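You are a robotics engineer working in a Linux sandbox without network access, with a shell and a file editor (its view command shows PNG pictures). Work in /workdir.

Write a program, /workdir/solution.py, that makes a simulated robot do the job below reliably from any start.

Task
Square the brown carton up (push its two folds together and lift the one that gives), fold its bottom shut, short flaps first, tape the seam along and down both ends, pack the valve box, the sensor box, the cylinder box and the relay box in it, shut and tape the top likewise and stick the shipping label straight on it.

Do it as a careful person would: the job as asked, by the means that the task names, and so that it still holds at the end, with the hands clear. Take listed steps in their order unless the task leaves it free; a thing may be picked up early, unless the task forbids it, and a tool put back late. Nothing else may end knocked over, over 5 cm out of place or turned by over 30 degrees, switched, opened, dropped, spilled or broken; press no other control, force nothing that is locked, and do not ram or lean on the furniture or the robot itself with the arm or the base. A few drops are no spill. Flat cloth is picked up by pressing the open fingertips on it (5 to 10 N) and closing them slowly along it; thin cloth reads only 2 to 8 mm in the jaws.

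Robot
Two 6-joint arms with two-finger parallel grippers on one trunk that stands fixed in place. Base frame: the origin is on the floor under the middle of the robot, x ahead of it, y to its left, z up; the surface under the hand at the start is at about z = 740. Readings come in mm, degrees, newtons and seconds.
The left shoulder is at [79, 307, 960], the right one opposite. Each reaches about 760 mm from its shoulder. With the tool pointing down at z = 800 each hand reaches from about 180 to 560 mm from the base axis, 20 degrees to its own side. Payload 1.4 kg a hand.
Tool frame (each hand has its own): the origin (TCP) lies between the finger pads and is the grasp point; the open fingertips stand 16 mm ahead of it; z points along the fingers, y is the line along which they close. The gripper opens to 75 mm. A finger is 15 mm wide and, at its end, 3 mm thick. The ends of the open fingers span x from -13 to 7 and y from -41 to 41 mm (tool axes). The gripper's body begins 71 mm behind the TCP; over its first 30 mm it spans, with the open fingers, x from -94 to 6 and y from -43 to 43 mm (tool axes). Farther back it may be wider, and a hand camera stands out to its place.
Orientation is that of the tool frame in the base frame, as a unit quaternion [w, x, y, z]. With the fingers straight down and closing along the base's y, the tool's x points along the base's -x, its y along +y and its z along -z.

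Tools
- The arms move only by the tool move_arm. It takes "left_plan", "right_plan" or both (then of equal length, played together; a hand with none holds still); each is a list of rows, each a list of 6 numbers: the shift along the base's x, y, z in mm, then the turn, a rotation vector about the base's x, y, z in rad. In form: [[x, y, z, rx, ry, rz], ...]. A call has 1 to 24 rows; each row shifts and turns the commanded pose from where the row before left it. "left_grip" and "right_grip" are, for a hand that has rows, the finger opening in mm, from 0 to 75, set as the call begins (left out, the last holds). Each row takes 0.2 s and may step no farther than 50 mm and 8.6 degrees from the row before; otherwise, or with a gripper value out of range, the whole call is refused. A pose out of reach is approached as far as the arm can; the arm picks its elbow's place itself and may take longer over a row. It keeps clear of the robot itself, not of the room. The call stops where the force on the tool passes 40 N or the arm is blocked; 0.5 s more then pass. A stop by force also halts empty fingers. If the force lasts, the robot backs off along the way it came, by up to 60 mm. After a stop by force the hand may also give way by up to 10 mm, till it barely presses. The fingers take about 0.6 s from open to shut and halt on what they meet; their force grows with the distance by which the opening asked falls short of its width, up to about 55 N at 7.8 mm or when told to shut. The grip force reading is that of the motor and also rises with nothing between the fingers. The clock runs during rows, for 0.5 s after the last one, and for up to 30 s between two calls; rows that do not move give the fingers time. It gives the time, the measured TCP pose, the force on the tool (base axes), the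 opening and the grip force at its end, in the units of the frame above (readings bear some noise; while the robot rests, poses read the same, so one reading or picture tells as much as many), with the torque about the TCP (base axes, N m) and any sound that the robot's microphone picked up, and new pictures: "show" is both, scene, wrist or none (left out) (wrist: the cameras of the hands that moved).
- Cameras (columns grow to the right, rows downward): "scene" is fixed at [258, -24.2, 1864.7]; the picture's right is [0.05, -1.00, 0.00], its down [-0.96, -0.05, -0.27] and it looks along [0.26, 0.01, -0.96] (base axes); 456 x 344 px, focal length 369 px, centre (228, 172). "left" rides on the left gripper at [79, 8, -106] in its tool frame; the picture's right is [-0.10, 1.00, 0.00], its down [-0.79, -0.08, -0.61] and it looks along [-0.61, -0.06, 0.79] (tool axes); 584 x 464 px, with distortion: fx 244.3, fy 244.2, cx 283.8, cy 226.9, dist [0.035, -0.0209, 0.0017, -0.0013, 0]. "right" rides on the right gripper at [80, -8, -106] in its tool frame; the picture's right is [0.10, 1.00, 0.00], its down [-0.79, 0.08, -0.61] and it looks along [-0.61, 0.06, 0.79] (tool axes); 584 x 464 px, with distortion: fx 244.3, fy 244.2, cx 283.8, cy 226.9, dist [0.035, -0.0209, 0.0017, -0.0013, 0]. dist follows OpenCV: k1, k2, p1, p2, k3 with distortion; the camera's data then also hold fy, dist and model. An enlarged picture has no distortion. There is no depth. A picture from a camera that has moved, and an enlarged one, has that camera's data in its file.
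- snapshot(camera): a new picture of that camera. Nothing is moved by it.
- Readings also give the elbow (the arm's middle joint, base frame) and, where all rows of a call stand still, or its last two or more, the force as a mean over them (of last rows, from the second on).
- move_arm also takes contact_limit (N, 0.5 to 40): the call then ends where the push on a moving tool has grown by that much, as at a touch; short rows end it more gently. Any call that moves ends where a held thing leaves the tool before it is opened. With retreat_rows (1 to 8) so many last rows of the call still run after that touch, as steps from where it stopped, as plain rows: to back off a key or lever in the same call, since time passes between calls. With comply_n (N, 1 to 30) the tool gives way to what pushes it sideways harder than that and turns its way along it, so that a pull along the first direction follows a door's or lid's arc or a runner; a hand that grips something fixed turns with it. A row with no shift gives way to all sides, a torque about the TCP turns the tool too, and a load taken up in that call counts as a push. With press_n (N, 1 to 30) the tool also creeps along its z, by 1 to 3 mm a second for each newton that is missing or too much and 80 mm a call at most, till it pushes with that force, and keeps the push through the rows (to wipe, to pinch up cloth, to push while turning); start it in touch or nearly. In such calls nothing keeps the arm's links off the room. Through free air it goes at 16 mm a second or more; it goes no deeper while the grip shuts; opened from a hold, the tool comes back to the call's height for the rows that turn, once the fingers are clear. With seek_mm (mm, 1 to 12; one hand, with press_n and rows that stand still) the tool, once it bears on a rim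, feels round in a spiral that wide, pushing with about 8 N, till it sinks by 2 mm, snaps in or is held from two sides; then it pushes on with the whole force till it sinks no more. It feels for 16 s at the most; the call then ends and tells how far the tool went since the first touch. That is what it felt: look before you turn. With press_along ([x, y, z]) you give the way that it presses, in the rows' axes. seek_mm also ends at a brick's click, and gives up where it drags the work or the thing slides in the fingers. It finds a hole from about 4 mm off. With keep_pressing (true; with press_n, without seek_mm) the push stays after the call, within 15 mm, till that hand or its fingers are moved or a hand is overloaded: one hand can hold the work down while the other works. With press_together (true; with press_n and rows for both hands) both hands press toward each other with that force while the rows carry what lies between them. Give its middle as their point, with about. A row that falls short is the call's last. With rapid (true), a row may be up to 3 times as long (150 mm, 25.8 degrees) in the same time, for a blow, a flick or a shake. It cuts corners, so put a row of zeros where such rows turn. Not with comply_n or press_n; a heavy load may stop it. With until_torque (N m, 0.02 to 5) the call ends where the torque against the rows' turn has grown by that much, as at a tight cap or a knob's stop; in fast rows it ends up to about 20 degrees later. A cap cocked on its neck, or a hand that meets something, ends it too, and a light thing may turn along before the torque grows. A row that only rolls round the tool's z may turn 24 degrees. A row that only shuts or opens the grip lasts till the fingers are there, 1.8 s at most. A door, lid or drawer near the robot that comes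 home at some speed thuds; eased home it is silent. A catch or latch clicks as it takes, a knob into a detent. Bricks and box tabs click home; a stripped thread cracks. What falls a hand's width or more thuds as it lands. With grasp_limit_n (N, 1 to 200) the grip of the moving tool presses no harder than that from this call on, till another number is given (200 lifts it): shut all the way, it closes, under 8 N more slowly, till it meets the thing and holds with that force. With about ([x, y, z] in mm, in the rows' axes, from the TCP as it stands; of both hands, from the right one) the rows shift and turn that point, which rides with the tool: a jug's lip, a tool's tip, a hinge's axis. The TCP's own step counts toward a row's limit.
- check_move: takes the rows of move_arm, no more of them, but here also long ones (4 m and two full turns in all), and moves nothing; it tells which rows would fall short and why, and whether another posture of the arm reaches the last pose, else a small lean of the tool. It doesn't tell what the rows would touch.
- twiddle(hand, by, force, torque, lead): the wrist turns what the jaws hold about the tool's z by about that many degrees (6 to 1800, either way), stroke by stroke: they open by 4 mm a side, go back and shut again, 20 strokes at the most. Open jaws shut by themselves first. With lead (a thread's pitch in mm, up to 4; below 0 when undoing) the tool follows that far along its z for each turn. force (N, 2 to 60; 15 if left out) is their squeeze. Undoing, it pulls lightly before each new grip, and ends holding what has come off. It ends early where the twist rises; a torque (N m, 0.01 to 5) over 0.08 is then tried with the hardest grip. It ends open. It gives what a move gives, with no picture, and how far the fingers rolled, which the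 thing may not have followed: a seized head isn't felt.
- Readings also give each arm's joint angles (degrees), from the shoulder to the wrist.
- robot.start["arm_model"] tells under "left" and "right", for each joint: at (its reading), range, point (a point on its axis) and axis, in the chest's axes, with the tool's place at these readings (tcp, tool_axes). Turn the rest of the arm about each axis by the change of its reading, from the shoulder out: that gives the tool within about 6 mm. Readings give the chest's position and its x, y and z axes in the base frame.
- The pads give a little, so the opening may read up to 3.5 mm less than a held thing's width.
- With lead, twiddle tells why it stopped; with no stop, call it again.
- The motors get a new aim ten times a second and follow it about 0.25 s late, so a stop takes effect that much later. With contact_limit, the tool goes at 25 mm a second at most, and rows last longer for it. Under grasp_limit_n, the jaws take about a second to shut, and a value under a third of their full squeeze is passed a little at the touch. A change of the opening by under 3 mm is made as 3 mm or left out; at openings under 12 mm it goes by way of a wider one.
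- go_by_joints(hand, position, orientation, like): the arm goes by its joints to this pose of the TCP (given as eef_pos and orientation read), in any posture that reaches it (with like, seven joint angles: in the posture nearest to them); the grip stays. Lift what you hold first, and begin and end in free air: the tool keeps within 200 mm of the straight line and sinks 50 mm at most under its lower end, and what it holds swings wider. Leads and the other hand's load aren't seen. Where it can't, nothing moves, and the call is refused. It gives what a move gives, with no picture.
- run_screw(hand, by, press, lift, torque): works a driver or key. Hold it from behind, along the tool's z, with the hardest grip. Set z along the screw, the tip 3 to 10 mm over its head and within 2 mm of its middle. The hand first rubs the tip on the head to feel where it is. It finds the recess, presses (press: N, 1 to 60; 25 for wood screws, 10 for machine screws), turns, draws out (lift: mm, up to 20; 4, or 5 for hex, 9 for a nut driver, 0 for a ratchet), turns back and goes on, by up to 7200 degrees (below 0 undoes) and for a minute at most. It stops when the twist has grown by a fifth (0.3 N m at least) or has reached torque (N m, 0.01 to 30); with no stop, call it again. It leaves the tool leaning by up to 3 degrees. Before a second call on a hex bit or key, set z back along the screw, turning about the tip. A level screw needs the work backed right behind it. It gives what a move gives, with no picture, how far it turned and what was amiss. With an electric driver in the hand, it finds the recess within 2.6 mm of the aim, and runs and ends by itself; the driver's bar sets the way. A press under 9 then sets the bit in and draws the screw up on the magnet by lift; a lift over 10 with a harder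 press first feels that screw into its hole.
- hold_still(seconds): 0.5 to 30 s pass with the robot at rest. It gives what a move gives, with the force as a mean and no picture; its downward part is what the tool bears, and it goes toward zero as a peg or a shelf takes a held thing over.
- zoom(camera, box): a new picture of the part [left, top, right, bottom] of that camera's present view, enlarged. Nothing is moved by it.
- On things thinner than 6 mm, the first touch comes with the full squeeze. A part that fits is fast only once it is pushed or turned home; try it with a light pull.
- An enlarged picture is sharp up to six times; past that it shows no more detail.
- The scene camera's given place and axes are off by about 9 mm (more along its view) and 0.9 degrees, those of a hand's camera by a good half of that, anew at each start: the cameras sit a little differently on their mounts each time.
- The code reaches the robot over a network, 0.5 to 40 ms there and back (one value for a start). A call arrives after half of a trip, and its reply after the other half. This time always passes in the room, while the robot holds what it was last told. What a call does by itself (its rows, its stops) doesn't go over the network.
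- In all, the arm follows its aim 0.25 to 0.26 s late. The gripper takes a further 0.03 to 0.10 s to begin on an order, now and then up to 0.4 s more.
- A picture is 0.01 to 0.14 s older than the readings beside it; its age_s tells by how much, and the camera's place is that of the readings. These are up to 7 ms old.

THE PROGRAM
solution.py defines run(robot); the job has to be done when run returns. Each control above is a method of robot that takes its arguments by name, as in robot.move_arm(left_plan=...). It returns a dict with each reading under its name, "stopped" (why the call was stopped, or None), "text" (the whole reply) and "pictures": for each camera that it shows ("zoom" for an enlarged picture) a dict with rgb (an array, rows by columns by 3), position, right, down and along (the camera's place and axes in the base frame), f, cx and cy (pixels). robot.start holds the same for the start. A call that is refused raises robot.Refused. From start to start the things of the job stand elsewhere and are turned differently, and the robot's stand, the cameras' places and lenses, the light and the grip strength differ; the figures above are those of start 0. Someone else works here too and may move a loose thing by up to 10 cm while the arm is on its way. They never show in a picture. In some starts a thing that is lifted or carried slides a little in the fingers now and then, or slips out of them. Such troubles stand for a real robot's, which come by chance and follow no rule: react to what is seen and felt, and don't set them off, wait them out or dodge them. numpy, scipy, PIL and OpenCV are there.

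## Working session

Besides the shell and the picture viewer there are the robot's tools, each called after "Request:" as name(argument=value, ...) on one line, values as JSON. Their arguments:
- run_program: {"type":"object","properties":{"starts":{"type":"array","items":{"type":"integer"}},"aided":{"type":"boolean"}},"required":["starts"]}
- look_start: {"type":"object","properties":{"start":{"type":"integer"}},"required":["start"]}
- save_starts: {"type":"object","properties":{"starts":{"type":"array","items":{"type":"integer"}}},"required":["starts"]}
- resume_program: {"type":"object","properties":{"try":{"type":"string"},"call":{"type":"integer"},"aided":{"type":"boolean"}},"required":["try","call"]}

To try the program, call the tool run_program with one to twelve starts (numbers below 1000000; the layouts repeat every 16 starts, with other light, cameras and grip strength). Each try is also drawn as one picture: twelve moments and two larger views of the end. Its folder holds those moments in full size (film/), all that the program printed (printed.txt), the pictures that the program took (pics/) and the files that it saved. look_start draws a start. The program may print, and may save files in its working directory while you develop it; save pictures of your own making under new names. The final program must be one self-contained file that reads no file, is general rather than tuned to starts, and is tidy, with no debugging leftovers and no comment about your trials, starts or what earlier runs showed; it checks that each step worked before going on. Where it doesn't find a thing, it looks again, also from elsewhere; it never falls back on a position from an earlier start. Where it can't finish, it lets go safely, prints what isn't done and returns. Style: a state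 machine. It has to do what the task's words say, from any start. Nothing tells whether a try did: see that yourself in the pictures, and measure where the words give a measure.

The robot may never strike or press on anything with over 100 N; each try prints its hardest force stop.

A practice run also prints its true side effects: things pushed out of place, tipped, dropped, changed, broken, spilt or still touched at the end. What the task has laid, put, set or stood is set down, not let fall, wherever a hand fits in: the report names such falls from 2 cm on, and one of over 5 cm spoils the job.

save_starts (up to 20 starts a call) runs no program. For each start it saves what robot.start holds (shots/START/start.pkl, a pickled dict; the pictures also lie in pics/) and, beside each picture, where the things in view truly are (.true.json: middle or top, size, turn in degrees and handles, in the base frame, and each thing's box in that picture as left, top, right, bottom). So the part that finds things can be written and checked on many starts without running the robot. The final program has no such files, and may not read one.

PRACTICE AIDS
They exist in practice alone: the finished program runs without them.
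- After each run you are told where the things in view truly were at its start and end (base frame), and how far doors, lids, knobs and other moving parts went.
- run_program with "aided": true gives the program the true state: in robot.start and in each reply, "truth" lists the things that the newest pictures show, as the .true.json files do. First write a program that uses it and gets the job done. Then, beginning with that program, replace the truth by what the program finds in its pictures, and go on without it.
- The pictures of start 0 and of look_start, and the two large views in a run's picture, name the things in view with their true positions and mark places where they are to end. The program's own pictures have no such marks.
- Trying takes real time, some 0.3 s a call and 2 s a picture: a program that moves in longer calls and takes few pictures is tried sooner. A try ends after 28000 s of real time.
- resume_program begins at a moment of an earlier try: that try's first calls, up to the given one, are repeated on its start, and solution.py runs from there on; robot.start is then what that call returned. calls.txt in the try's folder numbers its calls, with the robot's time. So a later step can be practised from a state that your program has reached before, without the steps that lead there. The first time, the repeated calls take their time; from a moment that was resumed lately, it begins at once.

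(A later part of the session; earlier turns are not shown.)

```bash
cd /workdir && sed -n 420,630p src/g_job.py; cat src/b_arms.py
```

```text
        return self.crease

    def crease(self):
        """A short flap springs back too far for the long ones to pass, unless it is once pinched flat against its wall.

        The last pinch also draws the carton to where it is taped.
        """
        arms, carton = self.arms, self.carton
        wall = "right" if "left" in self.creased else "left"
        for box in self.packed:
            if in_the_sweep(box, wall) > -3:
                self.nudge(box, -SIDE[wall] * min(in_the_sweep(box, wall) + 10, 32))
                return self.crease
        way = self.approach(creasing, carton, wall)["right"]
        arms.move({"right": way[1:]}, mm=12)
        pinched = arms.grip("right", 0)
        flat = 4.5 < pinched < 12
        if flat and wall == "right":
            self.spot = self.taping_spot
            goal = self.on_spot(self.spot, carton.quarters).T
            way, carton.T = placed(goal @ inv(carton.T), way), goal
            arms.move({"right": way[-1]}, mm=10, degrees=3)
        elif flat:
            arms.wait(2)
        arms.grip("right", 60)
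        arms.move({"right": way[2::-1]}, mm=22)
        if pinched < 4.5 and self.mishaps["crease", self.end, len(self.packed)] % 2:
            self.folded.discard(wall)
            self.state = self.fold_short_flaps
        require(flat, f"the {wall} flap was not pinched flat")
        carton.set_flaps([wall], self.end, 94)
        self.creased.add(wall)
        return self.crease if wall == "left" else self.fold_long_flaps

    def nudge(self, box, distance):
        ways = self.approach(nudging, self.carton, box, distance)
        self.arms.move(piece(ways, 1, 4), mm=20)
        before = self.arms.tip("right")
        self.arms.move(piece(ways, 4, 7), mm=8)
        box.stowed = shifted(box.stowed, ((self.arms.tip("right") - before) @ self.carton.T[:3, 0]) * ALONG)
        self.arms.move(piece(ways, 7), mm=25)
        self.look_inside()

    def fold_long_flaps(self):
        self.fold(LONG, list(SIDE), 94, 7)
        self.find(self.carton)
        self.done.add("top shut" if self.end == TOP else "bottom shut")
        return self.fetch_gun

    # ---- taping

    def fetch_gun(self):
        gun = self.gun
        require(self.can_tape(self.carton, 0), "the carton stands badly for taping")
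        place = self.gun_home if self.gun_is_home() else gun.T
        offers = self.round_trips(gun, taping_grips(gun), spots_near(place))
        if self.best_taking(gun, offers):
            self.take(gun, offers)
            self.taken_from[gun] = place
            return self.tape
        spots = spots_around(450, -560, 30, range(390, 570, 20), range(int(self.gun_home[1, 3]), -440, 20), (10, 20, 30, 40), gun.p[2] - TABLE)
        free = self.free_spots(gun, spots, self.zone(), 45)
        self.relocate(gun, (spot for spot in free if self.handy(gun.at(spot[1]), taping_grips(gun))), ["right"])
        return self.fetch_gun

    def gun_is_home(self):
        return span(self.gun.T, self.gun_home, 40, 25) < 1

    def roll(self, moments, mm=12):
        """Drives the gun through these moments; tells whether its roller got there."""
        self.arms.move(taping(self.carton, self.gun.grasp, moments).ways(), mm=mm, degrees=4)
        return norm(self.arms.lag("right")) < 28

    def tape(self):
        arms, carton, gun = self.arms, self.carton, self.gun
        if not gun.hand:
            return self.fetch_gun
        hold = self.approach(holding_shut, carton)["left"]
        arms.move({"left": hold[1]}, mm=12)
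        arms.move({"left": hold[2]}, mm=10, grip={"left": 30})
        require(abs(arms.lag("left")[2]) < 14 and arms.opening("left") < 33, "the flaps do not shut")
        carton.set_flaps(LONG, self.end, 90)
        self.mover.travel({"right": taping(carton, gun.grasp, UP_AND_OVER).ways()["right"][0].pose})
        require(not self.eyes.look([carton, gun], SIDE), "lost sight of the tape gun or the carton")
        self.roll(UP_AND_OVER[:1])
        require(self.roll(UP_AND_OVER[1:], 9) and "rip" in arms.heard, "no tape came off the roll")
        arms.move({"left": [hold[2].pose, shifted(hold[0].pose, 60 * carton.T[:3, 0])]}, mm=25)
        self.mover.travel({"left": PARKED["left"]})
        self.roll(LEAN_FORWARD)
        self.eyes.look([carton, gun], ["right"])
        self.roll(LEAN_FORWARD + ON_TO_THE_END)
        steady = self.approach(lambda carton: steadying(carton, gun.grasp), carton, also=[gun])["left"]
        arms.move({"left": steady[1:]}, mm=15)
        went_down = self.roll(DOWN_THE_END, 7)
        self.roll(CUT + AWAY, 12)
        arms.move({"left": steady[1::-1]}, mm=20)
        self.mover.travel({"left": PARKED["left"]})
        self.roll(OFF, 25)
        require(went_down, "the tape did not go down the second end")
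        return self.check_tape

    def check_tape(self):
        if self.gun.hand:
            self.put_back(self.gun)
        self.find(self.carton)
        if not self.eyes.taped():
            self.state = self.fetch_gun
            raise Trouble("the seam is not taped")
        self.done.add("top taped" if self.end == TOP else "bottom taped")
        return self.return_gun if self.end == TOP else self.turn_over

    def return_gun(self):
        self.find(self.gun)
        if not self.gun_is_home():
            self.relocate(self.gun, spots_near(self.gun_home), ["right"])
            return self.return_gun
        self.done.add("tape gun put back")
        return self.peel_label

    # ---- packing

    def carry(self, spot, roll):
        carton = self.carton
        ways = self.approach(carrying, carton, spot, roll)
        self.arms.move(piece(ways, 1, 3), mm=12)
        apart = (self.arms.tip("left") - self.arms.tip("right")) @ carton.T[:3, 0]
        require(abs(apart - 2 * END) < 22, "the hands missed the carton's ends")
        self.arms.move(piece(ways, 3), mm=16, degrees=7.6)
        self.spot, carton.T = spot, self.on_spot(spot, carton.quarters + roll).T
        require(not self.eyes.look([carton], SIDE), "the carton did not come along")

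    def turn_over(self):
        if self.carton.quarters == 0:
            self.end, self.folded, self.creased = TOP, set(), set()
            return self.pack
        self.carry(self.packing_spot if self.carton.quarters == 3 else self.standing_spot, 1)
        return self.turn_over

    def pack(self):
        box = next((box for box in self.world.boxes if box not in self.packed), None)
        if not box:
            self.done.add("boxes packed")
            return self.fold_short_flaps
        offers = packing_grips(box)
        if not self.best_taking(box, offers):
            self.relocate(box, (spot for spot in self.box_spots(box) if self.handy(box.at(spot[1]), offers)))
            return self.pack
        self.take(box, offers)
        ways = self.approach(packing, self.carton, box, also=[box])
        self.arms.move(piece(ways, 1, 3), mm=22)
        self.arms.move(piece(ways, 3, -3), mm=10)
        require(abs(self.arms.lag("right")[2]) < 14, f"the {box.name} does not go down")
        self.let_go(box, 10)
        box.T, box.stowed = None, inv(self.carton.lid()) @ pose(box.p, rz(box.yaw))
        box.stowed[2, 3] = BERTHS[box.name].floor + box.height
        self.packed.append(box)
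        self.arms.move(piece(ways, -3), mm=22)
        self.look_inside()
        return self.pack

    def look_inside(self):
        """Sees where the packed boxes lie; one that shows outside the carton instead is packed again."""
        self.park()
        require(not self.eyes.look([self.carton]), "the carton is not where it was")
        for box in [box for box in self.packed if not self.eyes.find_packed(box)]:
            if self.eyes.look([box], everywhere=True) or norm(box.p - self.carton.p) < 110:
                box.T = None
            else:
                self.packed.remove(box)

    # ---- labelling

    def peel_label(self):
        label, feeder = self.label, self.world.feeder
        if label.hand:
            return self.stick_label
        ways = self.approach(peeling, feeder, self.carton)
        self.arms.move(piece(ways, 1, 2), mm=10)
        self.arms.grip("left", 0)
        label.T, feeder.loaded = feeder.T @ feeder.offered(), False
        self.hold("left", label, inv(self.arms.now("left")) @ label.T @ turned(pose(), rad(self.chosen[0] + 10) * LEFTWARD, LABEL_PINCH))
        self.arms.move(piece(ways, 2, 4), mm=8)
        return self.stick_label

    def stick_label(self):
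        label, arms = self.label, self.arms
        if self.eyes.look([label], ["left"]):
            self.let_go(label, 30)
            label.T, self.world.feeder.loaded, self.state = None, True, self.peel_label
            raise Trouble("the label did not come along")
        ways = self.approach(labelling, self.carton, label, also=[label])
        arms.move(piece(ways, 1, 5), mm=10)
        self.let_go(label, 12)
        label.T, self.state = self.carton.lid() @ LABEL_PLACE, self.check_label
        arms.move(piece(ways, 5, 7), mm=10)
        arms.move({"right": ways["right"][7:]}, mm=16)
        return self.check_label

    def check_label(self):
        self.find(self.carton)
        require(not self.eyes.look([self.label]), "the label is not on the carton")
        require(abs(wrap(self.label.yaw - self.carton.yaw, np.pi)) < rad(8), "the label is askew")
        self.done.add("label stuck on")
        return None


def run(robot):
    arms, world = Arms(robot), World()
    Job(arms, world, Eyes(robot, arms, world)).run()
from a_geometry import *
# ---------------------------------------------------------------- the arms

SIDE = {"left": 1.0, "right": -1.0}
OTHER = {"left": "right", "right": "left"}
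NOMINAL_BASE = {hand: vec(60, 300 * side, 960) for hand, side in SIDE.items()}
BASE = dict(NOMINAL_BASE)  # set right as the cameras learn where the arms truly stand
Q_LOW = rad([-148, -88, 2, -88, 2, -118])
Q_HIGH = rad([173, 118, 175, 88, 178, 118])
UPPER, FORE, FORE_BEND, WRIST = 264.0, np.hypot(245, 60), np.arctan2(60, 245), 74.0
TCP_OFFSET = vec(44, 0, 166.3)
TOOL_AT_ZERO = ry(np.pi / 2)
TIP = vec(0, 0, 16)
STIFFNESS = vec(80, 80, 80, 10, 10, 10)  # N m per rad
FRICTION_LAG = rad([0.2, 0.75, 0.65, 0.62, 0.44, 0.4])


def chain(hand, q):
    """Elbow, two wrist points and the tool pose for six joint angles."""
    s = SIDE[hand]
    R = rz(-s * q[0])
    shoulder = BASE[hand] + 20 * R[:, 0]
    R = R @ ry(q[1])
    elbow = shoulder + UPPER * R[:, 2]
    R = R @ ry(q[2] - np.pi / 2)
    wrist = elbow + R @ vec(245, 0, 60)
    R = R @ ry(q[3])
    knuckle = wrist + WRIST * R[:, 0]
    R = R @ rz(s * (q[4] - np.pi / 2)) @ rx(-s * q[5]) @ TOOL_AT_ZERO
    return elbow, wrist, knuckle, pose(knuckle + R @ TCP_OFFSET, R)


def fk(hand, q):
    return chain(hand, q)[-1]


def ik(hand, T):
    """Joint angles for a tool pose, and their distance (rad) from the nearest limit; below 0 is out of reach."""
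    s = SIDE[hand]
    w = T[:3, 3] - T[:3, :3] @ TCP_OFFSET - BASE[hand]
    swing = heading(w)
    M = rz(-swing) @ T[:3, :3] @ TOOL_AT_ZERO.T
    pitch = wrap(np.arctan2(-M[2, 0], M[0, 0]) - np.pi / 2) + np.pi / 2
    yaw = np.arcsin(min(1, max(-1, M[1, 0])))
    roll = np.arctan2(-M[1, 2], M[1, 1])
    r = np.hypot(w[0], w[1]) - 20 - WRIST * np.cos(pitch)
    z = w[2] + WRIST * np.sin(pitch)
    c = (r * r + z * z - UPPER ** 2 - FORE ** 2) / (2 * UPPER * FORE)
    bend = np.arccos(min(1, max(-1, c)))
    lean = np.arctan2(r, z) - np.arctan2(FORE * np.sin(bend), UPPER + FORE * np.cos(bend))
    elbow = bend + FORE_BEND
    q = vec(-s * swing, lean, elbow, pitch - lean - elbow + np.pi / 2, np.pi / 2 + s * yaw, -s * roll)
    return q, min((q - Q_LOW).min(), (Q_HIGH - q).min(), 0.5 * (bend - 0.25) if c < 1 else 0.875 - c)


def joint_twists(hand, q):
    """How the hand moves (shift of the origin, turn) per rad of each joint."""
    s = SIDE[hand]
    elbow, wrist, knuckle, T = chain(hand, q)
    base, R = BASE[hand], rz(-s * q[0])
    axes = [-s * UP, R[:, 1], R[:, 1], R[:, 1], s * cross(knuckle - wrist, R[:, 1]) / WRIST, -s * T[:3, 2]]
    return np.hstack([np.cross([base, base + 20 * R[:, 0], elbow, wrist, knuckle, knuckle], axes), axes]).T


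def jacobian(hand, q, point):
    """Motion (mm per rad of each joint) of a point given in the tool frame."""
    twists = joint_twists(hand, q)
    return twists[:3] + np.cross(twists[3:].T, apply(fk(hand, q), point)).T


def fingertips(p, z, x=None, y=None):
    """The tool pose that has the fingertips at p."""
    return frame(p, z, x, y) @ pose(-TIP)


class Push(NamedTuple):
    """A tool pose, with the force that a point of the tool is to exert there."""
    pose: np.ndarray
    force: np.ndarray = ZERO
    at: np.ndarray = TIP


def as_push(goal):
    return goal if isinstance(goal, Push) else Push(goal)


def placed(W, way):
    return [Push(W @ goal.pose, W[:3, :3] @ goal.force, goal.at) for goal in map(as_push, way)]


class Arms:
    """Drives the soft arms, allowing for their joints' offsets, give and friction."""

    def __init__(self, robot):
        BASE.update(NOMINAL_BASE)
        self.robot = robot
        self.offset = {h: np.zeros(6) for h in SIDE}
        self.lead = {h: np.zeros(6) for h in SIDE}
        self.weight = {h: (0.0, ZERO) for h in SIDE}
        self.reply = robot.start
        self.sent, self.goal = {}, {}
        for hand in SIDE:
            self.start_afresh(hand)

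    def reading(self, hand):
        w, x, y, z = self.reply[hand + "_orientation"]
        return pose(self.reply[hand + "_eef_pos"], Rotation.from_quat([x, y, z, w]).as_matrix())

    def angles(self, hand):
        return rad(np.delete(self.reply[hand + "_joint angles"], 2))

    def q(self, hand):
        return self.angles(hand) + self.offset[hand]

    def now(self, hand):
        return fk(hand, self.q(hand))

    def tip(self, hand):
        return apply(self.now(hand), TIP)

    def opening(self, hand):
        return self.reply[hand + "_opening"]

    def pinching(self, hand):
        return self.opening(hand) > 1 and self.reply[hand + "_finger_force"] > 5

    def aim(self, hand):
        return self.goal[hand].pose

    def lag(self, hand):
        """What the hand's working point falls short of its goal."""
        goal = self.goal[hand]
        return apply(goal.pose, goal.at) - apply(self.now(hand), goal.at)

    def start_afresh(self, hand):
        """Takes it that the hand, free of outside force, has got to where it was told."""
        self.sent[hand] = ik(hand, shifted(self.reading(hand), BASE[hand] - NOMINAL_BASE[hand]))[0] + self.lead[hand]
        self.ease(hand)

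    def ease(self, hand):
        self.goal[hand] = Push(self.now(hand))

    def give(self, hand, q, force, at):
        """How far the joints give under that force."""
        return jacobian(hand, q, at).T @ force / 1000 / STIFFNESS

    def allowance(self, hand, q):
        newtons, at = self.weight[hand]
        return self.give(hand, q, newtons * UP, at) + self.lead[hand] - self.offset[hand]

    def exerted(self, hand, at=TIP):
        """The force that this point of the tool exerts, from how far the joints have given."""
        q = self.q(hand)
        given = self.sent[hand] - self.allowance(hand, q) - q
        return np.linalg.lstsq(np.array([self.give(hand, q, e, at) / FRICTION_LAG for e in np.eye(3)]).T, given / FRICTION_LAG, rcond=None)[0]

    def command(self, hand, goal):
        """The joint angles to ask for, so that the tool gets to the goal."""
        q, margin = ik(hand, goal.pose)
        before, margin_before = ik(hand, self.aim(hand))
        require(margin > min(margin_before, 0) - 0.05, f"the {hand} arm cannot reach")
        self.lead[hand] = np.clip(self.lead[hand] + 8 * (q - before), -FRICTION_LAG, FRICTION_LAG)
        self.goal[hand] = goal
        q = np.clip(q + self.give(hand, q, goal.force, goal.at) + self.allowance(hand, q), Q_LOW, Q_HIGH)
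        q[2] = max(q[2], FORE_BEND + 0.2)
        return q

    def play(self, paths, grip=None, rapid=False, **options):
        """Plays goals, a row for each, both hands in step."""
        limit = (90, 24) if rapid else (49, 8.4)
        rows = {h: [] for h in paths}
        sent, kept = dict(self.sent), (dict(self.goal), dict(self.lead))
        try:
            for k in range(max(map(len, paths.values()))):
                asked = {h: self.command(h, as_push(path[min(k, len(path) - 1)])) for h, path in paths.items()}
                legs = {h: (fk(h, sent[h]), fk(h, asked[h])) for h in paths}
                n = len(fractions(max(span(*leg, *limit) for leg in legs.values())))
                for h, (A, B) in legs.items():
                    rows[h] += [(np.r_[B[:3, 3] - A[:3, 3], turn_between(A, B)] / n).tolist()] * n
                sent.update(asked)
        except Trouble:
            self.goal, self.lead = kept
            raise
        self.sent = sent
        options.update({h + "_grip": float(opening) for h, opening in (grip or {}).items()}, **({"rapid": True} if rapid else {}))
        self.heard = ""
        for first in range(0, max(map(len, rows.values())), 24):
            self.reply = self.robot.move_arm(**{h + "_plan": r[first:first + 24] for h, r in rows.items()}, **options)
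            text = self.reply["text"]
            self.heard += "".join(line for line in text.splitlines() if line.startswith("heard"))
            if self.reply["stopped"] or "out of reach" in text:
                for hand in paths:
                    self.lead[hand] = np.zeros(6)
                    self.start_afresh(hand)
                raise Trouble(f"the arm was stopped ({self.reply['stopped'] or 'out of reach'})")

    def move(self, goals, mm=30, degrees=6, **options):
        """Moves straight through the goals, by about that much a row."""
        goals = {h: [as_push(g) for g in (way if isinstance(way, list) else [way])] for h, way in goals.items()}
        paths = {h: [self.goal[h]] for h in goals}
        for k in range(max(map(len, goals.values()))):
            legs = {h: (paths[h][-1], way[min(k, len(way) - 1)]) for h, way in goals.items()}
            steps = max(max(span(a.pose, b.pose, mm, degrees), norm(b.force - a.force) / 5) for a, b in legs.values())
            for h, (a, b) in legs.items():
                at = b.at if b.force.any() else a.at
                paths[h] += [Push(blend(a.pose, b.pose, t), a.force + t * (b.force - a.force), at) for t in fractions(steps)[:-1]] + [b]
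        self.play({h: path[1:] for h, path in paths.items()}, **options)

    def grip(self, hand, opening, newtons=200):
        self.play({hand: [self.goal[hand]]}, {hand: opening}, grasp_limit_n=newtons)
        return self.opening(hand)

    def wait(self, seconds=0.5):
        self.reply = self.robot.hold_still(seconds=seconds)
```

```bash
cd /workdir && cat src/c_things.py; cat harness.py; cat solution.py; cat stub.py
```

```text
from b_arms import *
# ---------------------------------------------------------------- the things

HALF_LENGTH, HALF_WIDTH, HALF_HEIGHT, BOARD, FLAP = 110.0, 75.0, 52.4, 3.4, 76.2
HINGE = {"left": 47.2, "right": 47.2, "front": 50.6, "back": 50.6}
TOP, BOTTOM = 1, -1
SHORT, LONG = ("left", "right"), ("front", "back")
SPRUNG = {SHORT: 58.0, LONG: 48.0}  # the angle to which a folded flap springs back
FLAPS = list(itertools.product(HINGE, (TOP, BOTTOM)))
BOXES = {"valve box": ("blue", 85, 45, 36), "sensor box": ("yellow", 80, 36, 28),
         "cylinder box": ("white", 125, 34, 32), "relay box": ("green", 50, 40, 34)}
ROLLER, ROLLER_RADIUS = vec(141, -50, 0), 12.5
LABEL = vec(52, 32, 0.2)
CHEST = ("chest", pose(vec(0, 0, 680)), vec(155, 450, 200))
MAST = ("mast", pose(vec(-45, 0, 1200)), vec(45, 45, 320))


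class Part(NamedTuple):
    """A block, or a drum round its z."""
    name: str
    colour: str
    pose: np.ndarray
    half: np.ndarray
    drum: bool = False


class Thing:
    """What is known of a thing: its pose, the angles of its moving parts and, in a hand, its pose in the tool frame."""
    name, balance, height = "", ZERO, 0.0
    range_x, grain, turns = (180, 820), 8.0, range(-180, 180, 8)  # where and how finely it is searched for
    stands_out_to, hollow = np.inf, 0.0

    def __init__(self):
        self.T, self.angles = None, np.zeros(0)
        self.hand, self.grasp = None, None

    @property
    def p(self):
        return self.T[:3, 3]

    @property
    def yaw(self):
        return heading(self.T[:3, 0])

    def at(self, T):
        twin = copy.copy(self)
        twin.T, twin.angles = T, self.angles.copy()
        return twin

    def become(self, twin):
        vars(self).update(vars(twin))

    def bent(self, changes):
        twin = self.at(self.T)
        twin.angles += changes
        return twin

    def play(self):
        """How far its angles may be from what is believed."""
        return self.angles

    def shapes(self):
        """How it may look by now, each led by a cost."""
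        return [(0, self)]

    def at_rest(self):
        """Its pose, set level on the table; of one not yet found, across the middle of the table."""
        xy, yaw = ((450, -100), np.pi / 2) if self.T is None else (self.p[:2], self.yaw)
        return pose(vec(*xy, TABLE + self.height), rz(yaw))

    def parts(self):
        raise NotImplementedError

    def blocks(self):
        return [(f"{self.name} {part.name}", self.T @ part.pose, part.half) for part in self.parts()]

    def balls(self):
        """Its shape in its own frame, as balls (x, y, z, radius)."""
        found = []
        for part in self.parts():
            radius = max(part.half.min(), 12)
            rows = [np.linspace(-1, 1, len(fractions(h / radius - 0.2))) * max(h - radius, 0) for h in part.half]
            found += [[*p, 1.15 * radius] for p in apply(part.pose, list(itertools.product(*rows)))]
        return np.array(found)


class Carton(Thing):
    """x runs to the left wall, y to the back wall, z to the top; the angles are the walls' and then the flaps'."""
    name, grain, turns, hollow = "carton", 12.0, range(-90, 90, 5), 55.0

    def __init__(self):
        super().__init__()
        self.angles, self.pushed = rad([2.0] + [0.0] * len(FLAPS)), False

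    @property
    def squareness(self):
        return deg(self.angles[0])

    @property
    def quarters(self):
        """How it is rolled: 0 upright, 1 on its front wall, 2 bottom up, 3 on its back wall."""
        return round(np.arctan2(self.T[2, 1], self.T[2, 2]) / (np.pi / 2)) % 4

    @property
    def upper(self):
        return BOTTOM if self.quarters == 2 else TOP

    def wall_at(self, pair, hand):
        """The wall of this pair that is on that hand's side; the far one counts as the left hand's."""
        return pair[(hand == "right") != (pair == LONG and self.upper == BOTTOM)]

    def flap(self, wall, end):
        return deg(self.angles[1 + FLAPS.index((wall, end))])

    def set_flaps(self, walls, end, degrees):
        self.angles[[1 + FLAPS.index((wall, end)) for wall in walls]] = rad(degrees)

    def parts(self):
        c, s = np.cos(self.angles[0]), np.sin(self.angles[0])
        walls = {"left": (HALF_LENGTH * AHEAD, vec(s, c, 0), HALF_WIDTH), "right": (-HALF_LENGTH * AHEAD, vec(-s, -c, 0), HALF_WIDTH),
                 "front": (HALF_WIDTH * vec(c, -s, 0), -LEFTWARD, HALF_LENGTH), "back": (HALF_WIDTH * vec(-c, s, 0), LEFTWARD, HALF_LENGTH)}
        parts = []
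        for wall, (middle, out, half) in walls.items():
            plate = pose(middle + out * BOARD / 2, np.column_stack([cross(UP, out), UP, out]))
            parts.append(Part(f"{wall} wall", "brown", plate, vec(half, HINGE[wall], BOARD / 2)))
            for end in (TOP, BOTTOM):
                R = rx(-end * rad(self.flap(wall, end)))
                swung = pose(end * (HINGE[wall] * LEFTWARD + FLAP / 2 * R[:, 1]), R)
                parts.append(Part(f"{wall} flap {end}", "brown", plate @ swung, vec(half - 3, FLAP / 2, BOARD / 2)))
        return parts

    def bent(self, changes):
        twin = self.opened(self.squareness + deg(changes[0]))
        twin.angles[1:] += changes[1:]
        return twin

    def play(self):
        if self.squareness < 4:
            return rad([0.2] + [0.5] * len(FLAPS))
        shut = max(self.flap("front", end) for end in (TOP, BOTTOM)) > 80
        return rad([2 if shut else 10] + [3 if self.flap(wall, end) < 20 else 7 if end == self.upper else 0.2 for wall, end in FLAPS])

    def shapes(self):
        if self.quarters == 1:
            return [(0, self.opened(degrees)) for degrees in (2, 14, 30, 45, 60, 75, 90) if self.pushed or degrees == 2]
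        sprung = self.at(self.T)
        sprung.set_flaps(LONG, self.upper, min(self.flap("front", self.upper), SPRUNG[LONG]))
        return [(0, self), (0.02, sprung), (0.05, self.at(self.resting(self.p, self.yaw, self.quarters - 1)))]

    def at_rest(self):
        T = super().at_rest()
        return self.resting(T[:3, 3], heading(T[:3, 0]), 1 if self.T is None else self.quarters)

    def resting(self, xy, yaw, quarters, lift=0.0):
        """Its pose there, so rolled, with its lowest edge that far over the table."""
        roll = quarters * np.pi / 2
        depth = max(HALF_HEIGHT * np.cos(roll), -(HINGE["front"] + FLAP) * np.cos(roll))
        depth += (HALF_WIDTH * np.sin(self.angles[0]) + BOARD) * abs(np.sin(roll))
        return pose(vec(xy[0], xy[1], TABLE + depth + lift), rz(yaw) @ rx(roll))

    def flight(self, spot, roll=1):
        """Its poses from here to the spot, rolling on by that many quarters."""
        swing = wrap(heading(spot[:3, 0]) - self.yaw)
        steps = [(t, 14 * roll) for t in np.linspace(0, 1, 7)] + [(1, -4)]
        return [self.resting(self.p + t * (spot[:3, 3] - self.p), self.yaw + t * swing, self.quarters + t * roll, lift) for t, lift in steps]

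    def opened(self, degrees):
        """The carton on the same front wall, with its short walls raised so far."""
        def front(angle):
            return HALF_WIDTH * vec(np.cos(angle), -np.sin(angle), 0)
        twin = self.at(self.T @ pose(front(self.angles[0]) - front(rad(degrees))))
        twin.angles[0] = rad(degrees)
        return twin

    def lid(self):
        """The work frame in the middle of its upper end."""
        return pose(self.p + HALF_HEIGHT * UP, rz(self.yaw))

    def fold(self):
        """The work frame on the table under its left fold, while it lies on its front wall."""
        p = self.p + (HALF_LENGTH + HALF_WIDTH * np.cos(self.angles[0])) * self.T[:3, 0]
        return pose(vec(p[0], p[1], TABLE), rz(self.yaw))


class Box(Thing):
    """Once it is packed, stowed is its pose in the frame of the carton's lid."""
    squeeze, weight, grain, turns = 25, 0.9, 6.0, range(-90, 90, 10)

    def __init__(self, name):
        super().__init__()
        self.name, self.colour, self.half = name, BOXES[name][0], vec(*BOXES[name][1:]) / 2
        self.stowed = None

    @property
    def width(self):
        return 2 * self.half[1]

    @property
    def height(self):
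        return self.half[2]

    def parts(self):
        if self.colour == "white":
            return [Part("top", "white", pose(self.half * UP), vec(*self.half[:2], 0.2)), Part("sides", "", pose(), self.half)]
        return [Part("", self.colour, pose(), self.half)]

    def hold(self, x):
        return vec(x, 0, max(self.half[2] - 7, 25 - self.half[2]))

    def holds(self):
        """Where the TCP may take it, the best first."""
        return [self.hold(x) for x in (0, -20, 20) if abs(x) < self.half[0] - 15]


class Gun(Thing):
    """x runs from the handle to the roller; it lies with z up."""
    name, squeeze, weight, width, balance = "tape gun", 200, 4.2, 24.0, vec(15, 0, 0)
    height = 29.0

    def parts(self):
        return [Part("roll", "orange", pose(vec(37, 9.5, 0)), vec(53, 53, 24), True),
                Part("hub", "red", pose(vec(37, 9.5, 24)), vec(37, 37, 0.5), True),
                Part("handle", "red", pose(vec(-89, -17, 0)), vec(63, 10.5, 14.5)),
                Part("roller", "dark", pose(ROLLER), vec(ROLLER_RADIUS, ROLLER_RADIUS, 26), True),
                Part("blade", "", pose(vec(112, -28, 0)), vec(20, 9, 27))]

    def holds(self):
        return [vec(-64, -17, -6), vec(-85, -17, -6)]


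class Feeder(Thing):
    """x runs from the label's free end to the back; the angles tell how far the label lies aside (in 100 mm) and askew."""
    name, height = "feeder", 37.4

    def __init__(self):
        super().__init__()
        self.angles, self.loaded = np.zeros(3), True

    def play(self):
        return vec(0.02, 0.04, 0.07)

    def offered(self):
        return pose(vec(100 * self.angles[0] - 31, 100 * self.angles[1], self.height + LABEL[2]), rz(self.angles[2]))

    def parts(self):
        return [Part("label", "white", self.offered(), LABEL)] * self.loaded + [Part("body", "dark", pose(vec(2, 0, 0)), vec(55, 60, self.height))]


class Board(Thing):
    """The picture board that leans at the back of the table; its origin is the middle of its foot, and y points to the robot."""
    name, range_x, grain, turns = "board", (540, 900), 7.0, range(-14, 15, 2)
    stands_out_to = 90.0
    lean = pose(R=rx(rad(15)))

    def parts(self):
        return [Part("", "white", self.lean @ pose(vec(0, 0, 200)), vec(212, 0.5, 200))]

    def blocks(self):
        return [("board", self.T @ self.lean @ pose(vec(0, -50, 200)), vec(225, 50, 200))]


class Label(Thing):
    """x runs away from its free end."""
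    name, weight, width, height = "label", 0.0, 0.0, 2 * HALF_HEIGHT

    def parts(self):
        return [Part("", "white", pose(), LABEL)]


class World:
    """The things and the table's near and left edges."""

    def __init__(self):
        self.carton, self.gun, self.feeder, self.label, self.board = Carton(), Gun(), Feeder(), Label(), Board()
        self.boxes = [Box(name) for name in BOXES]
        self.things = [self.carton, self.gun, self.feeder, self.label, *self.boxes]
        self.near, self.left = 0.0, 0.0

    def known(self):
        return [thing for thing in self.things if thing.T is not None]

    def held(self, hand):
        return next((thing for thing in self.things if thing.hand == hand), None)

    def blocks(self):
        blocks = [("table", pose(vec(700, 0, TABLE - 100)), vec(520, 1500, 100)), CHEST, MAST]
        return blocks + [block for thing in [self.board, *self.things] if thing.T is not None and not thing.hand for block in thing.blocks()]
"""dev harness: logging, recording, resuming"""
import sys,os,pickle,time,glob,traceback,io; sys.path[:0]=['/workdir/src','/workdir']
import g_job as J
from g_job import *
from truth import *
import facts
_log=None
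def log(*a,**k):
    global _log
    _log=_log or open('log.txt','a',buffering=1); print(*a,file=_log)
STD=('taken','time','left_','right_','chest','left joints allow','right joints allow','stops so far')
class Spy:
    def __init__(s,robot):
        s.r=robot; s.start=robot.start; s.Refused=robot.Refused; s.n=0; s.truth={}; s.ever={}; s.job=None; s.npic=0; s.rec=open('rec.pkl','wb'); s.take(robot.start)
    def take(s,r):
        if r.get('truth'): s.truth={t['name']:t for t in r['truth']}; s.ever.update(s.truth); s.since={**getattr(s,'since',{}),**s.truth}
    def __getattr__(s,name):
        if name.startswith('__') or name=='since': raise AttributeError(name)
        f=getattr(s.r,name)
        def g(**k):
            r=f(**k); s.n+=1
            if name not in ('zoom','snapshot'): s.since={}
            s.take(r)
            ex=[l for l in r['text'].split('\n') if not l.startswith(STD) and 'times; it has' not in l and l.strip()]
            if ex: log(f'   [{s.n}] !{name}:',' | '.join(ex))
            for c,p in (r.get('pictures') or {}).items():
                s.npic+=1; s.dump('pic',dict(call=name,args=k,key=c,pic={**p,'rgb':cv2.imencode('.png',p['rgb'])[1].tobytes()}))
            return r
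        return g
    def dump(s,kind,d): pickle.dump((kind,s.n,d),s.rec); s.rec.flush()
class LogArms(Arms):
    def play(s,paths,*a,**k):
        try: Arms.play(s,paths,*a,**k)
        finally:
            f=sys._getframe(1)
            while f.f_code.co_name in('move','drive','travel','go','roll'): f=f.f_back
            w=s.robot.job.world; c=true_carton(s.robot.truth,w.carton) if s.robot.truth else None; t=say(c); same=t==getattr(s,'_t','?'); s._t=t
            x=''
            if w.gun.hand and c and 'red tape gun' in s.robot.truth and 'right' in paths:
                g=w.gun.at(s.now('right')@w.gun.grasp); L=inv(c.lid()); x=f' roller goal{apply(inv(w.carton.lid())@s.aim("right")@w.gun.grasp,ROLLER).round()} true{apply(L@true_thing(s.robot.truth,g).T,ROLLER).round()}'
            log(f'   [{s.robot.n}] {f.f_code.co_name} t{s.reply["time"]:.0f}',*[f"{h[0].upper()} lag{s.lag(h).round()} F{s.exerted(h,s.goal[h].at).round()} g{s.opening(h)}" for h in paths],x,'' if same else '| '+t)
class P(pickle.Pickler):
    def persistent_id(s,o): return 'robot' if isinstance(o,Spy) else None
    def reducer_override(s,o):
        if isinstance(o,View): return (object.__new__,(View,),{**{k:v for k,v in vars(o).items() if k not in('rgb','maps','light','blank')},'light':Shape(o.light.shape)})
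        return NotImplemented
class Shape:
    def __init__(s,shape): s.shape=shape
def freeze(o): b=io.BytesIO(); P(b).dump((o,dict(BASE))); return b.getvalue()
def thaw(b,robot):
    u=pickle.Unpickler(io.BytesIO(b)); u.persistent_load=lambda i:robot; o,base=u.load(); BASE.update(base); return o
def records(f):
    with open(f,'rb') as h:
        while True:
            try: yield pickle.load(h)
            except Exception: return
def watch(E):
    look=E.look
    def logged(s,things,hands=(),*a,**k):
        R=s.robot; things=list(things); t0=time.process_time(); R.dump('look',dict(job=freeze(R.job),things=[t.name for t in things],hands=list(hands),a=a,k=k,state=R.job.state.__name__))
        out=look(s,things,hands,*a,**k); R.dump('seen',dict(truth=R.since,reply={k:v for k,v in s.arms.reply.items() if k!='pictures'}))
        log(f'   [{R.n}] look',''.join(h[0] for h in hands),f'cpu{time.process_time()-t0:.1f}',*[f'{t.name} {say(t)}'+(' MISSING' if t in out else '')+(f' err {wrong(t,true_thing(R.since,t))}' if R.since and t.T is not None else '')+' %d/%d;'%s.tally.get(t.name,(0,0)) for t in things])
        return out
    E.look=logged
    fit,search=E.fit,E.search
    def fit2(s,*a):
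        out=fit(s,*a)
        if out: log('      refuted',*[t.name+' %d/%d'%s.tally[t.name] for t in out])
        return out
    def search2(s,t,*a):
        out=search(s,t,*a); log(f'      search {t.name} {s.score:.2f} {say(t) if out else None}'); return out
    E.fit,E.search=fit2,search2
    fp=E.find_packed
    def fp2(s,b):
        out=fp(s,b); t=s.robot.truth.get(b.name); log(f'      packed {b.name} {out} {b.stowed[:3,3].round()}',t and f"true {apply(inv(s.world.carton.lid()),t['centre']).round()} y{wrap(t['yaw']-deg(s.world.carton.yaw),180):.0f} tilt{t['tilt']}"); return out
    E.find_packed=fp2
class Stop(Exception): pass
def frozen(run,call,kind='state',robot=None):
    d=[d for k,n,d in records(glob.glob(f'/workdir/runs/{run}/rec.pkl')[0]) if k==kind and n<=call][-1]; return thaw(d['job'],robot)
def stepwise(job,say,rows=2):
    """from now on plays a few rows at a time and logs say()"""
    A=job.arms
    def play(s,paths,*a,**k):
        n=max(map(len,paths.values()))
        if k.get('rapid'): return Arms.play(s,paths,*a,**k)
        for i in range(0,n,rows): Arms.play(s,{h:p[i:i+rows] or p[-1:] for h,p in paths.items()},*a,**k); log(f'   [{s.robot.n}]',say())
    LogArms.play=play
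def play(robot,resume=None,until=None,mishaps=99,then=None,first=None):
    """resume=(try, call); until=(state name, end)"""
    R=Spy(robot); E=J.Eyes; watch(E); t0=time.time()
    def said(*a): log('!!',*a); print(*a)
    J.print=said
    def wrap_state(name,f):
        def g(s):
            R.dump('state',dict(job=freeze(s),state=name)); log(f'== [{R.n}] {name} t{s.arms.reply["time"]:.0f} wall{time.time()-t0:.0f} pics{R.npic}')
            if until in((name,s.end),name) or sum(s.mishaps.values())-m0>=mishaps: raise Stop
            return f(s)
        g.__name__=name; return g
    import inspect,re
    for name in set(re.findall(r'self\.(\w+)(?![\w(.\[])',''.join(l for l in inspect.getsourcelines(Job)[0] if ' return ' in l),re.M))|{'survey','turn_over'}:
        if callable(getattr(Job,name,None)): setattr(Job,name,wrap_state(name,getattr(Job,name)))
    if resume:
        d=[d for kind,n,d in records(glob.glob(f'/workdir/runs/{resume[0]}*/rec.pkl')[0]) if kind=='state' and n==resume[1]][0]
        job=thaw(d['job'],R); R.n=resume[1]
    else:
        arms,world=LogArms(R),World(); job=Job(arms,world,E(R,arms,world))
    R.job=job; m0=sum(job.mishaps.values())
    try:
        if first: first(job)
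        job.run()
    except Stop:
        if then: then(job)
    except Exception: log(traceback.format_exc()); print('CRASH')
    log(f'== [{R.n}] end t{job.arms.reply["time"]:.0f} wall{time.time()-t0:.0f} pics{R.npic}')
def trace(job,state,rows=2):
    """stepwise log of the fingertips in the true carton's frame for the slow moves"""
    A=job.arms; w=job.world
    def tell():
        R=A.robot; R.snapshot(camera='scene'); c=true_carton(R.truth,w.carton)
        if not c: return '?'
        L=inv(c.lid()); B=inv(w.carton.lid()); r=B[:3,:3]
        return ' '.join(f'{h[0].upper()} at{apply(L,A.tip(h)).round()} lag{(r@A.lag(h)).round()} F{(r@A.exerted(h)).round()}' for h in SIDE)+f' C{apply(B,c.lid()[:3,3]).round()} '+say(c).split(') ')[1]
    stepwise(job,tell,rows)
import sys; sys.path.insert(0,'/workdir')
from harness import *
def run(robot):
    fold=Job.fold
    def f2(s,*a):
        p=LogArms.play; trace(s,None,24)
        try: fold(s,*a)
        finally: LogArms.play=p
    Job.fold=f2
    def first(j): j.folded=set()
    play(robot,resume=('066_start7',85) if robot.start['time']>130 else ('066_start5',49),first=first,until='fetch_gun',mishaps=1)
import sys; sys.path.insert(0,'/workdir')
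from harness import play
def run(robot): play(robot,mishaps=4)
```

```bash
cd /workdir && grep -n "def folding_long_flaps" -A22 src_bak_059/e_strokes.py; grep -n "def fold_long_flaps" -A14 src_bak_059/g_job.py; ./lg 072_start7 | cut -c1-220 | tail -40
```

```text
192:def folding_long_flaps(carton):
193-    def make(lean, azimuth, roll):
194-        def moment(degrees, newtons):
195-            aims = {"left": (pointing(52, azimuth), ALONG), "right": (pointing(lean, -70), toward(ALONG, NEAR, roll))}
196-            return {h: on_flap(-SIDE[h] * NEAR, HALF_WIDTH, HINGE["front"], degrees, 62, newtons, *aims[h]) for h in SIDE}
197-        return in_step([moment(*m) for m in ((-26, 0), (0, 0), (15, 7), (30, 8), (50, 8), (70, 8), (90, 8), (60, 0), (20, 0))])
198-    options = choices((40, 48, 32), (171, 155, 178), (110, 130, 90))
199-    return Stroke("fold the long flaps", carton.lid(), options, make, SHUT, ignore=("carton",))
200-
201-
202-def holding_shut(carton):
203-    """The left hand's open fingers shut both long flaps and hold them."""
204-    def make(lean):
205-        return {"left": [touching(vec(62, 0, z), -UP, pointing(lean, 180), ALONG, newtons) for z, newtons in ((72, 0), (32, 6), (0, 16))]}
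206-    return Stroke("hold the flaps shut", carton.lid(), choices((45, 53, 37)), make, {"left": 60}, ignore=("carton",))
207-
208-
209-def steadying(carton):
210-    """The left hand bears on the far flap, beside the gun."""
211-    def make(along, lean, azimuth):
212-        steps = ((30, 0), (0, 0), (0, 18))
213-        return {"left": [touching(vec(along, -56, z), -UP, pointing(lean, azimuth), UP, newtons) for z, newtons in steps]}
214-    options = choices((70, 45), (55, 62), (130, 145))
378:    def fold_long_flaps(self):
379-        ways = self.approach(folding_long_flaps, self.carton)
380-        self.arms.move(piece(ways, 1, -2), mm=8)
381-        short = max(abs(self.arms.lag(h)[2]) for h in SIDE)
382-        self.arms.move(piece(ways, -2), mm=14)
383-        if short > 18:
384-            self.creased, self.state = set(), self.crease
385-            raise Trouble("the long flaps did not fold")
386-        self.carton.set_flaps(("front", "back"), self.end, 50)
387-        self.done.add("top shut" if self.end == TOP else "bottom shut")
388-        return self.fetch_gun
389-
390-    # ---- taping
391-
392-    def fetch_gun(self):
== [85] fold_long_flaps t155 wall0 pics0
 [91] look lr cpu0.5 carton (470,-151,866) y132 roll-180 sq89 lb94 rb94 err [2.3 -0.2 0.1] [-0.1 -0.1 -0.8] 371/379;
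 [92] L at[1 -109 44] lag[-4 1 12] F[0 0 0] R at[3 111 51] lag[-3 -1 3] F[-1 1 2] C[2 2 0] y133 roll-180 sq89 lb100 rb97
 [94] L at[-2 -89 56] lag[0 2 6] F[0 0 0] R at[2 88 60] lag[-2 -1 2] F[0 1 1] C[2 2 0] y133 roll-180 sq89 lb100 rb97
 [96] L at[-3 -67 55] lag[-3 -7 12] F[-1 7 -2] R at[2 57 59] lag[1 1 4] F[0 -5 1] C[2 8 0] y136 roll-179 sq87 lb100 rb97 fb20 bb13
 [100] look l cpu0.3 carton (464,-155,867) y135 roll-180 sq87 lb94 rb94 fb15 bb13 err [1.7 0.6 -0.1] [0.2 -0.3 -0.9] 188/194;
 [101] L at[-2 -66 54] lag[-4 -1 10] F[-1 7 -2] R at[2 34 46] lag[-1 -6 7] F[0 -6 -1] C[2 15 0] y140 roll180 sq87 lb100 rb97 fb43 bb16 ft3
 [105] look l cpu0.3 carton (454,-161,867) y138 roll-180 sq87 lb94 rb94 fb36 bb17 err [1.9 3.8 0.5] [-0.3 0.1 -2] 190/216;
 [106] L at[-2 -55 51] lag[-4 -6 10] F[0 7 -3] R at[1 26 43] lag[-1 -3 6] F[0 -5 -1] C[2 14 -1] y143 roll180 sq88 lb100 rb97 fb50 bb31 ft6
 [110] look l cpu0.3 carton (445,-168,867) y142 roll180 sq88 lb94 rb94 fb45 bb32 ft5 err [2.4 1.4 0.7] [0.2 -0.2 -0.7] 196/220;
 [111] L at[25 14 26] lag[-27 -48 27] F[2 1 0] R at[1 29 42] lag[-3 6 -3] F[-1 -2 -3] C[4 -5 0] y146 roll180 sq87 lb100 rb97 fb49 bb25
 refuted feeder 96/185
 search feeder 0.65 (772,-58,777) y10
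 refuted feeder 97/178
 [115] look l cpu0.7 carton (447,-167,867) y143 roll180 sq88 lb94 rb95 fb49 bb70 rt3 ft4 err [1.5 -5.1 0.3] [0.1 -0.1 -2.9] 165/252;
 [116] L at[27 16 24] lag[-1 1 2] F[0 0 0] R at[2 32 46] lag[-1 0 -4] F[0 0 -1] C[5 -7 0] y146 roll180 sq87 lb100 rb97 fb45 bb25 rt3
 [118] L at[23 34 92] lag[0 -1 -2] F[0 0 0] R at[0 47 87] lag[-2 1 -2] F[0 0 0] C[8 -22 0] y146 roll180 sq87 lb100 rb97 fb25 bb25 rt3
!! fold_long_flaps: the flaps did not fold
 [120] back_off t178 L lag[0 0 -1] F[0 0 0] g0.0 R lag[1 -1 -1] F[0 -1 1] g0.0 | (454,-144,866) y146 roll180 sq87 lb100 rb97 fb25 bb25 rt3
 search carton 0.36 (456,-154,867) y143 roll180 sq88 lb94 rb95 fb54 bb76 rt3 ft4
 [124] look lr cpu1.6 carton (452,-156,867) y139 roll180 sq87 lb94 rb95 fb39 bb71 rt4 ft6 err [-2.3 -11.5 0.5] [0 0 -6.5] 205/344;
 [125] park t183 L lag[1 0 0] F[0 0 0] g0.0 R lag[-1 -2 -1] F[0 0 0] g0.0 | ?
 [126] look cpu0.1 tape gun (613,-697,769) y8 err ? 11/11; valve box (534,157,758) y84 err [6.7 -0.8 0] [0 -0.1 -1] 52/52; sensor box (639,-104,754) y167 err [2.3 -1.9 0] [0 0 -0.3] 30/30; cylinder box (435,178,756) y60 
 [127] park t184 L lag[0 0 2] F[0 0 3] g0.0 R lag[0 0 2] F[0 0 0] g0.0 
 search carton 0.52 (456,-154,867) y144 roll180 sq88 lb94 rb95 fb39 bb71 rt4 ft6
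 [128] look cpu1.5 carton (457,-147,867) y145 roll180 sq87 lb94 rb95 fb34 bb73 rt2 ft3 err ? 198/258;
== [128] fold_long_flaps t184 wall41 pics24
== [128] end t184 wall41 pics24
```

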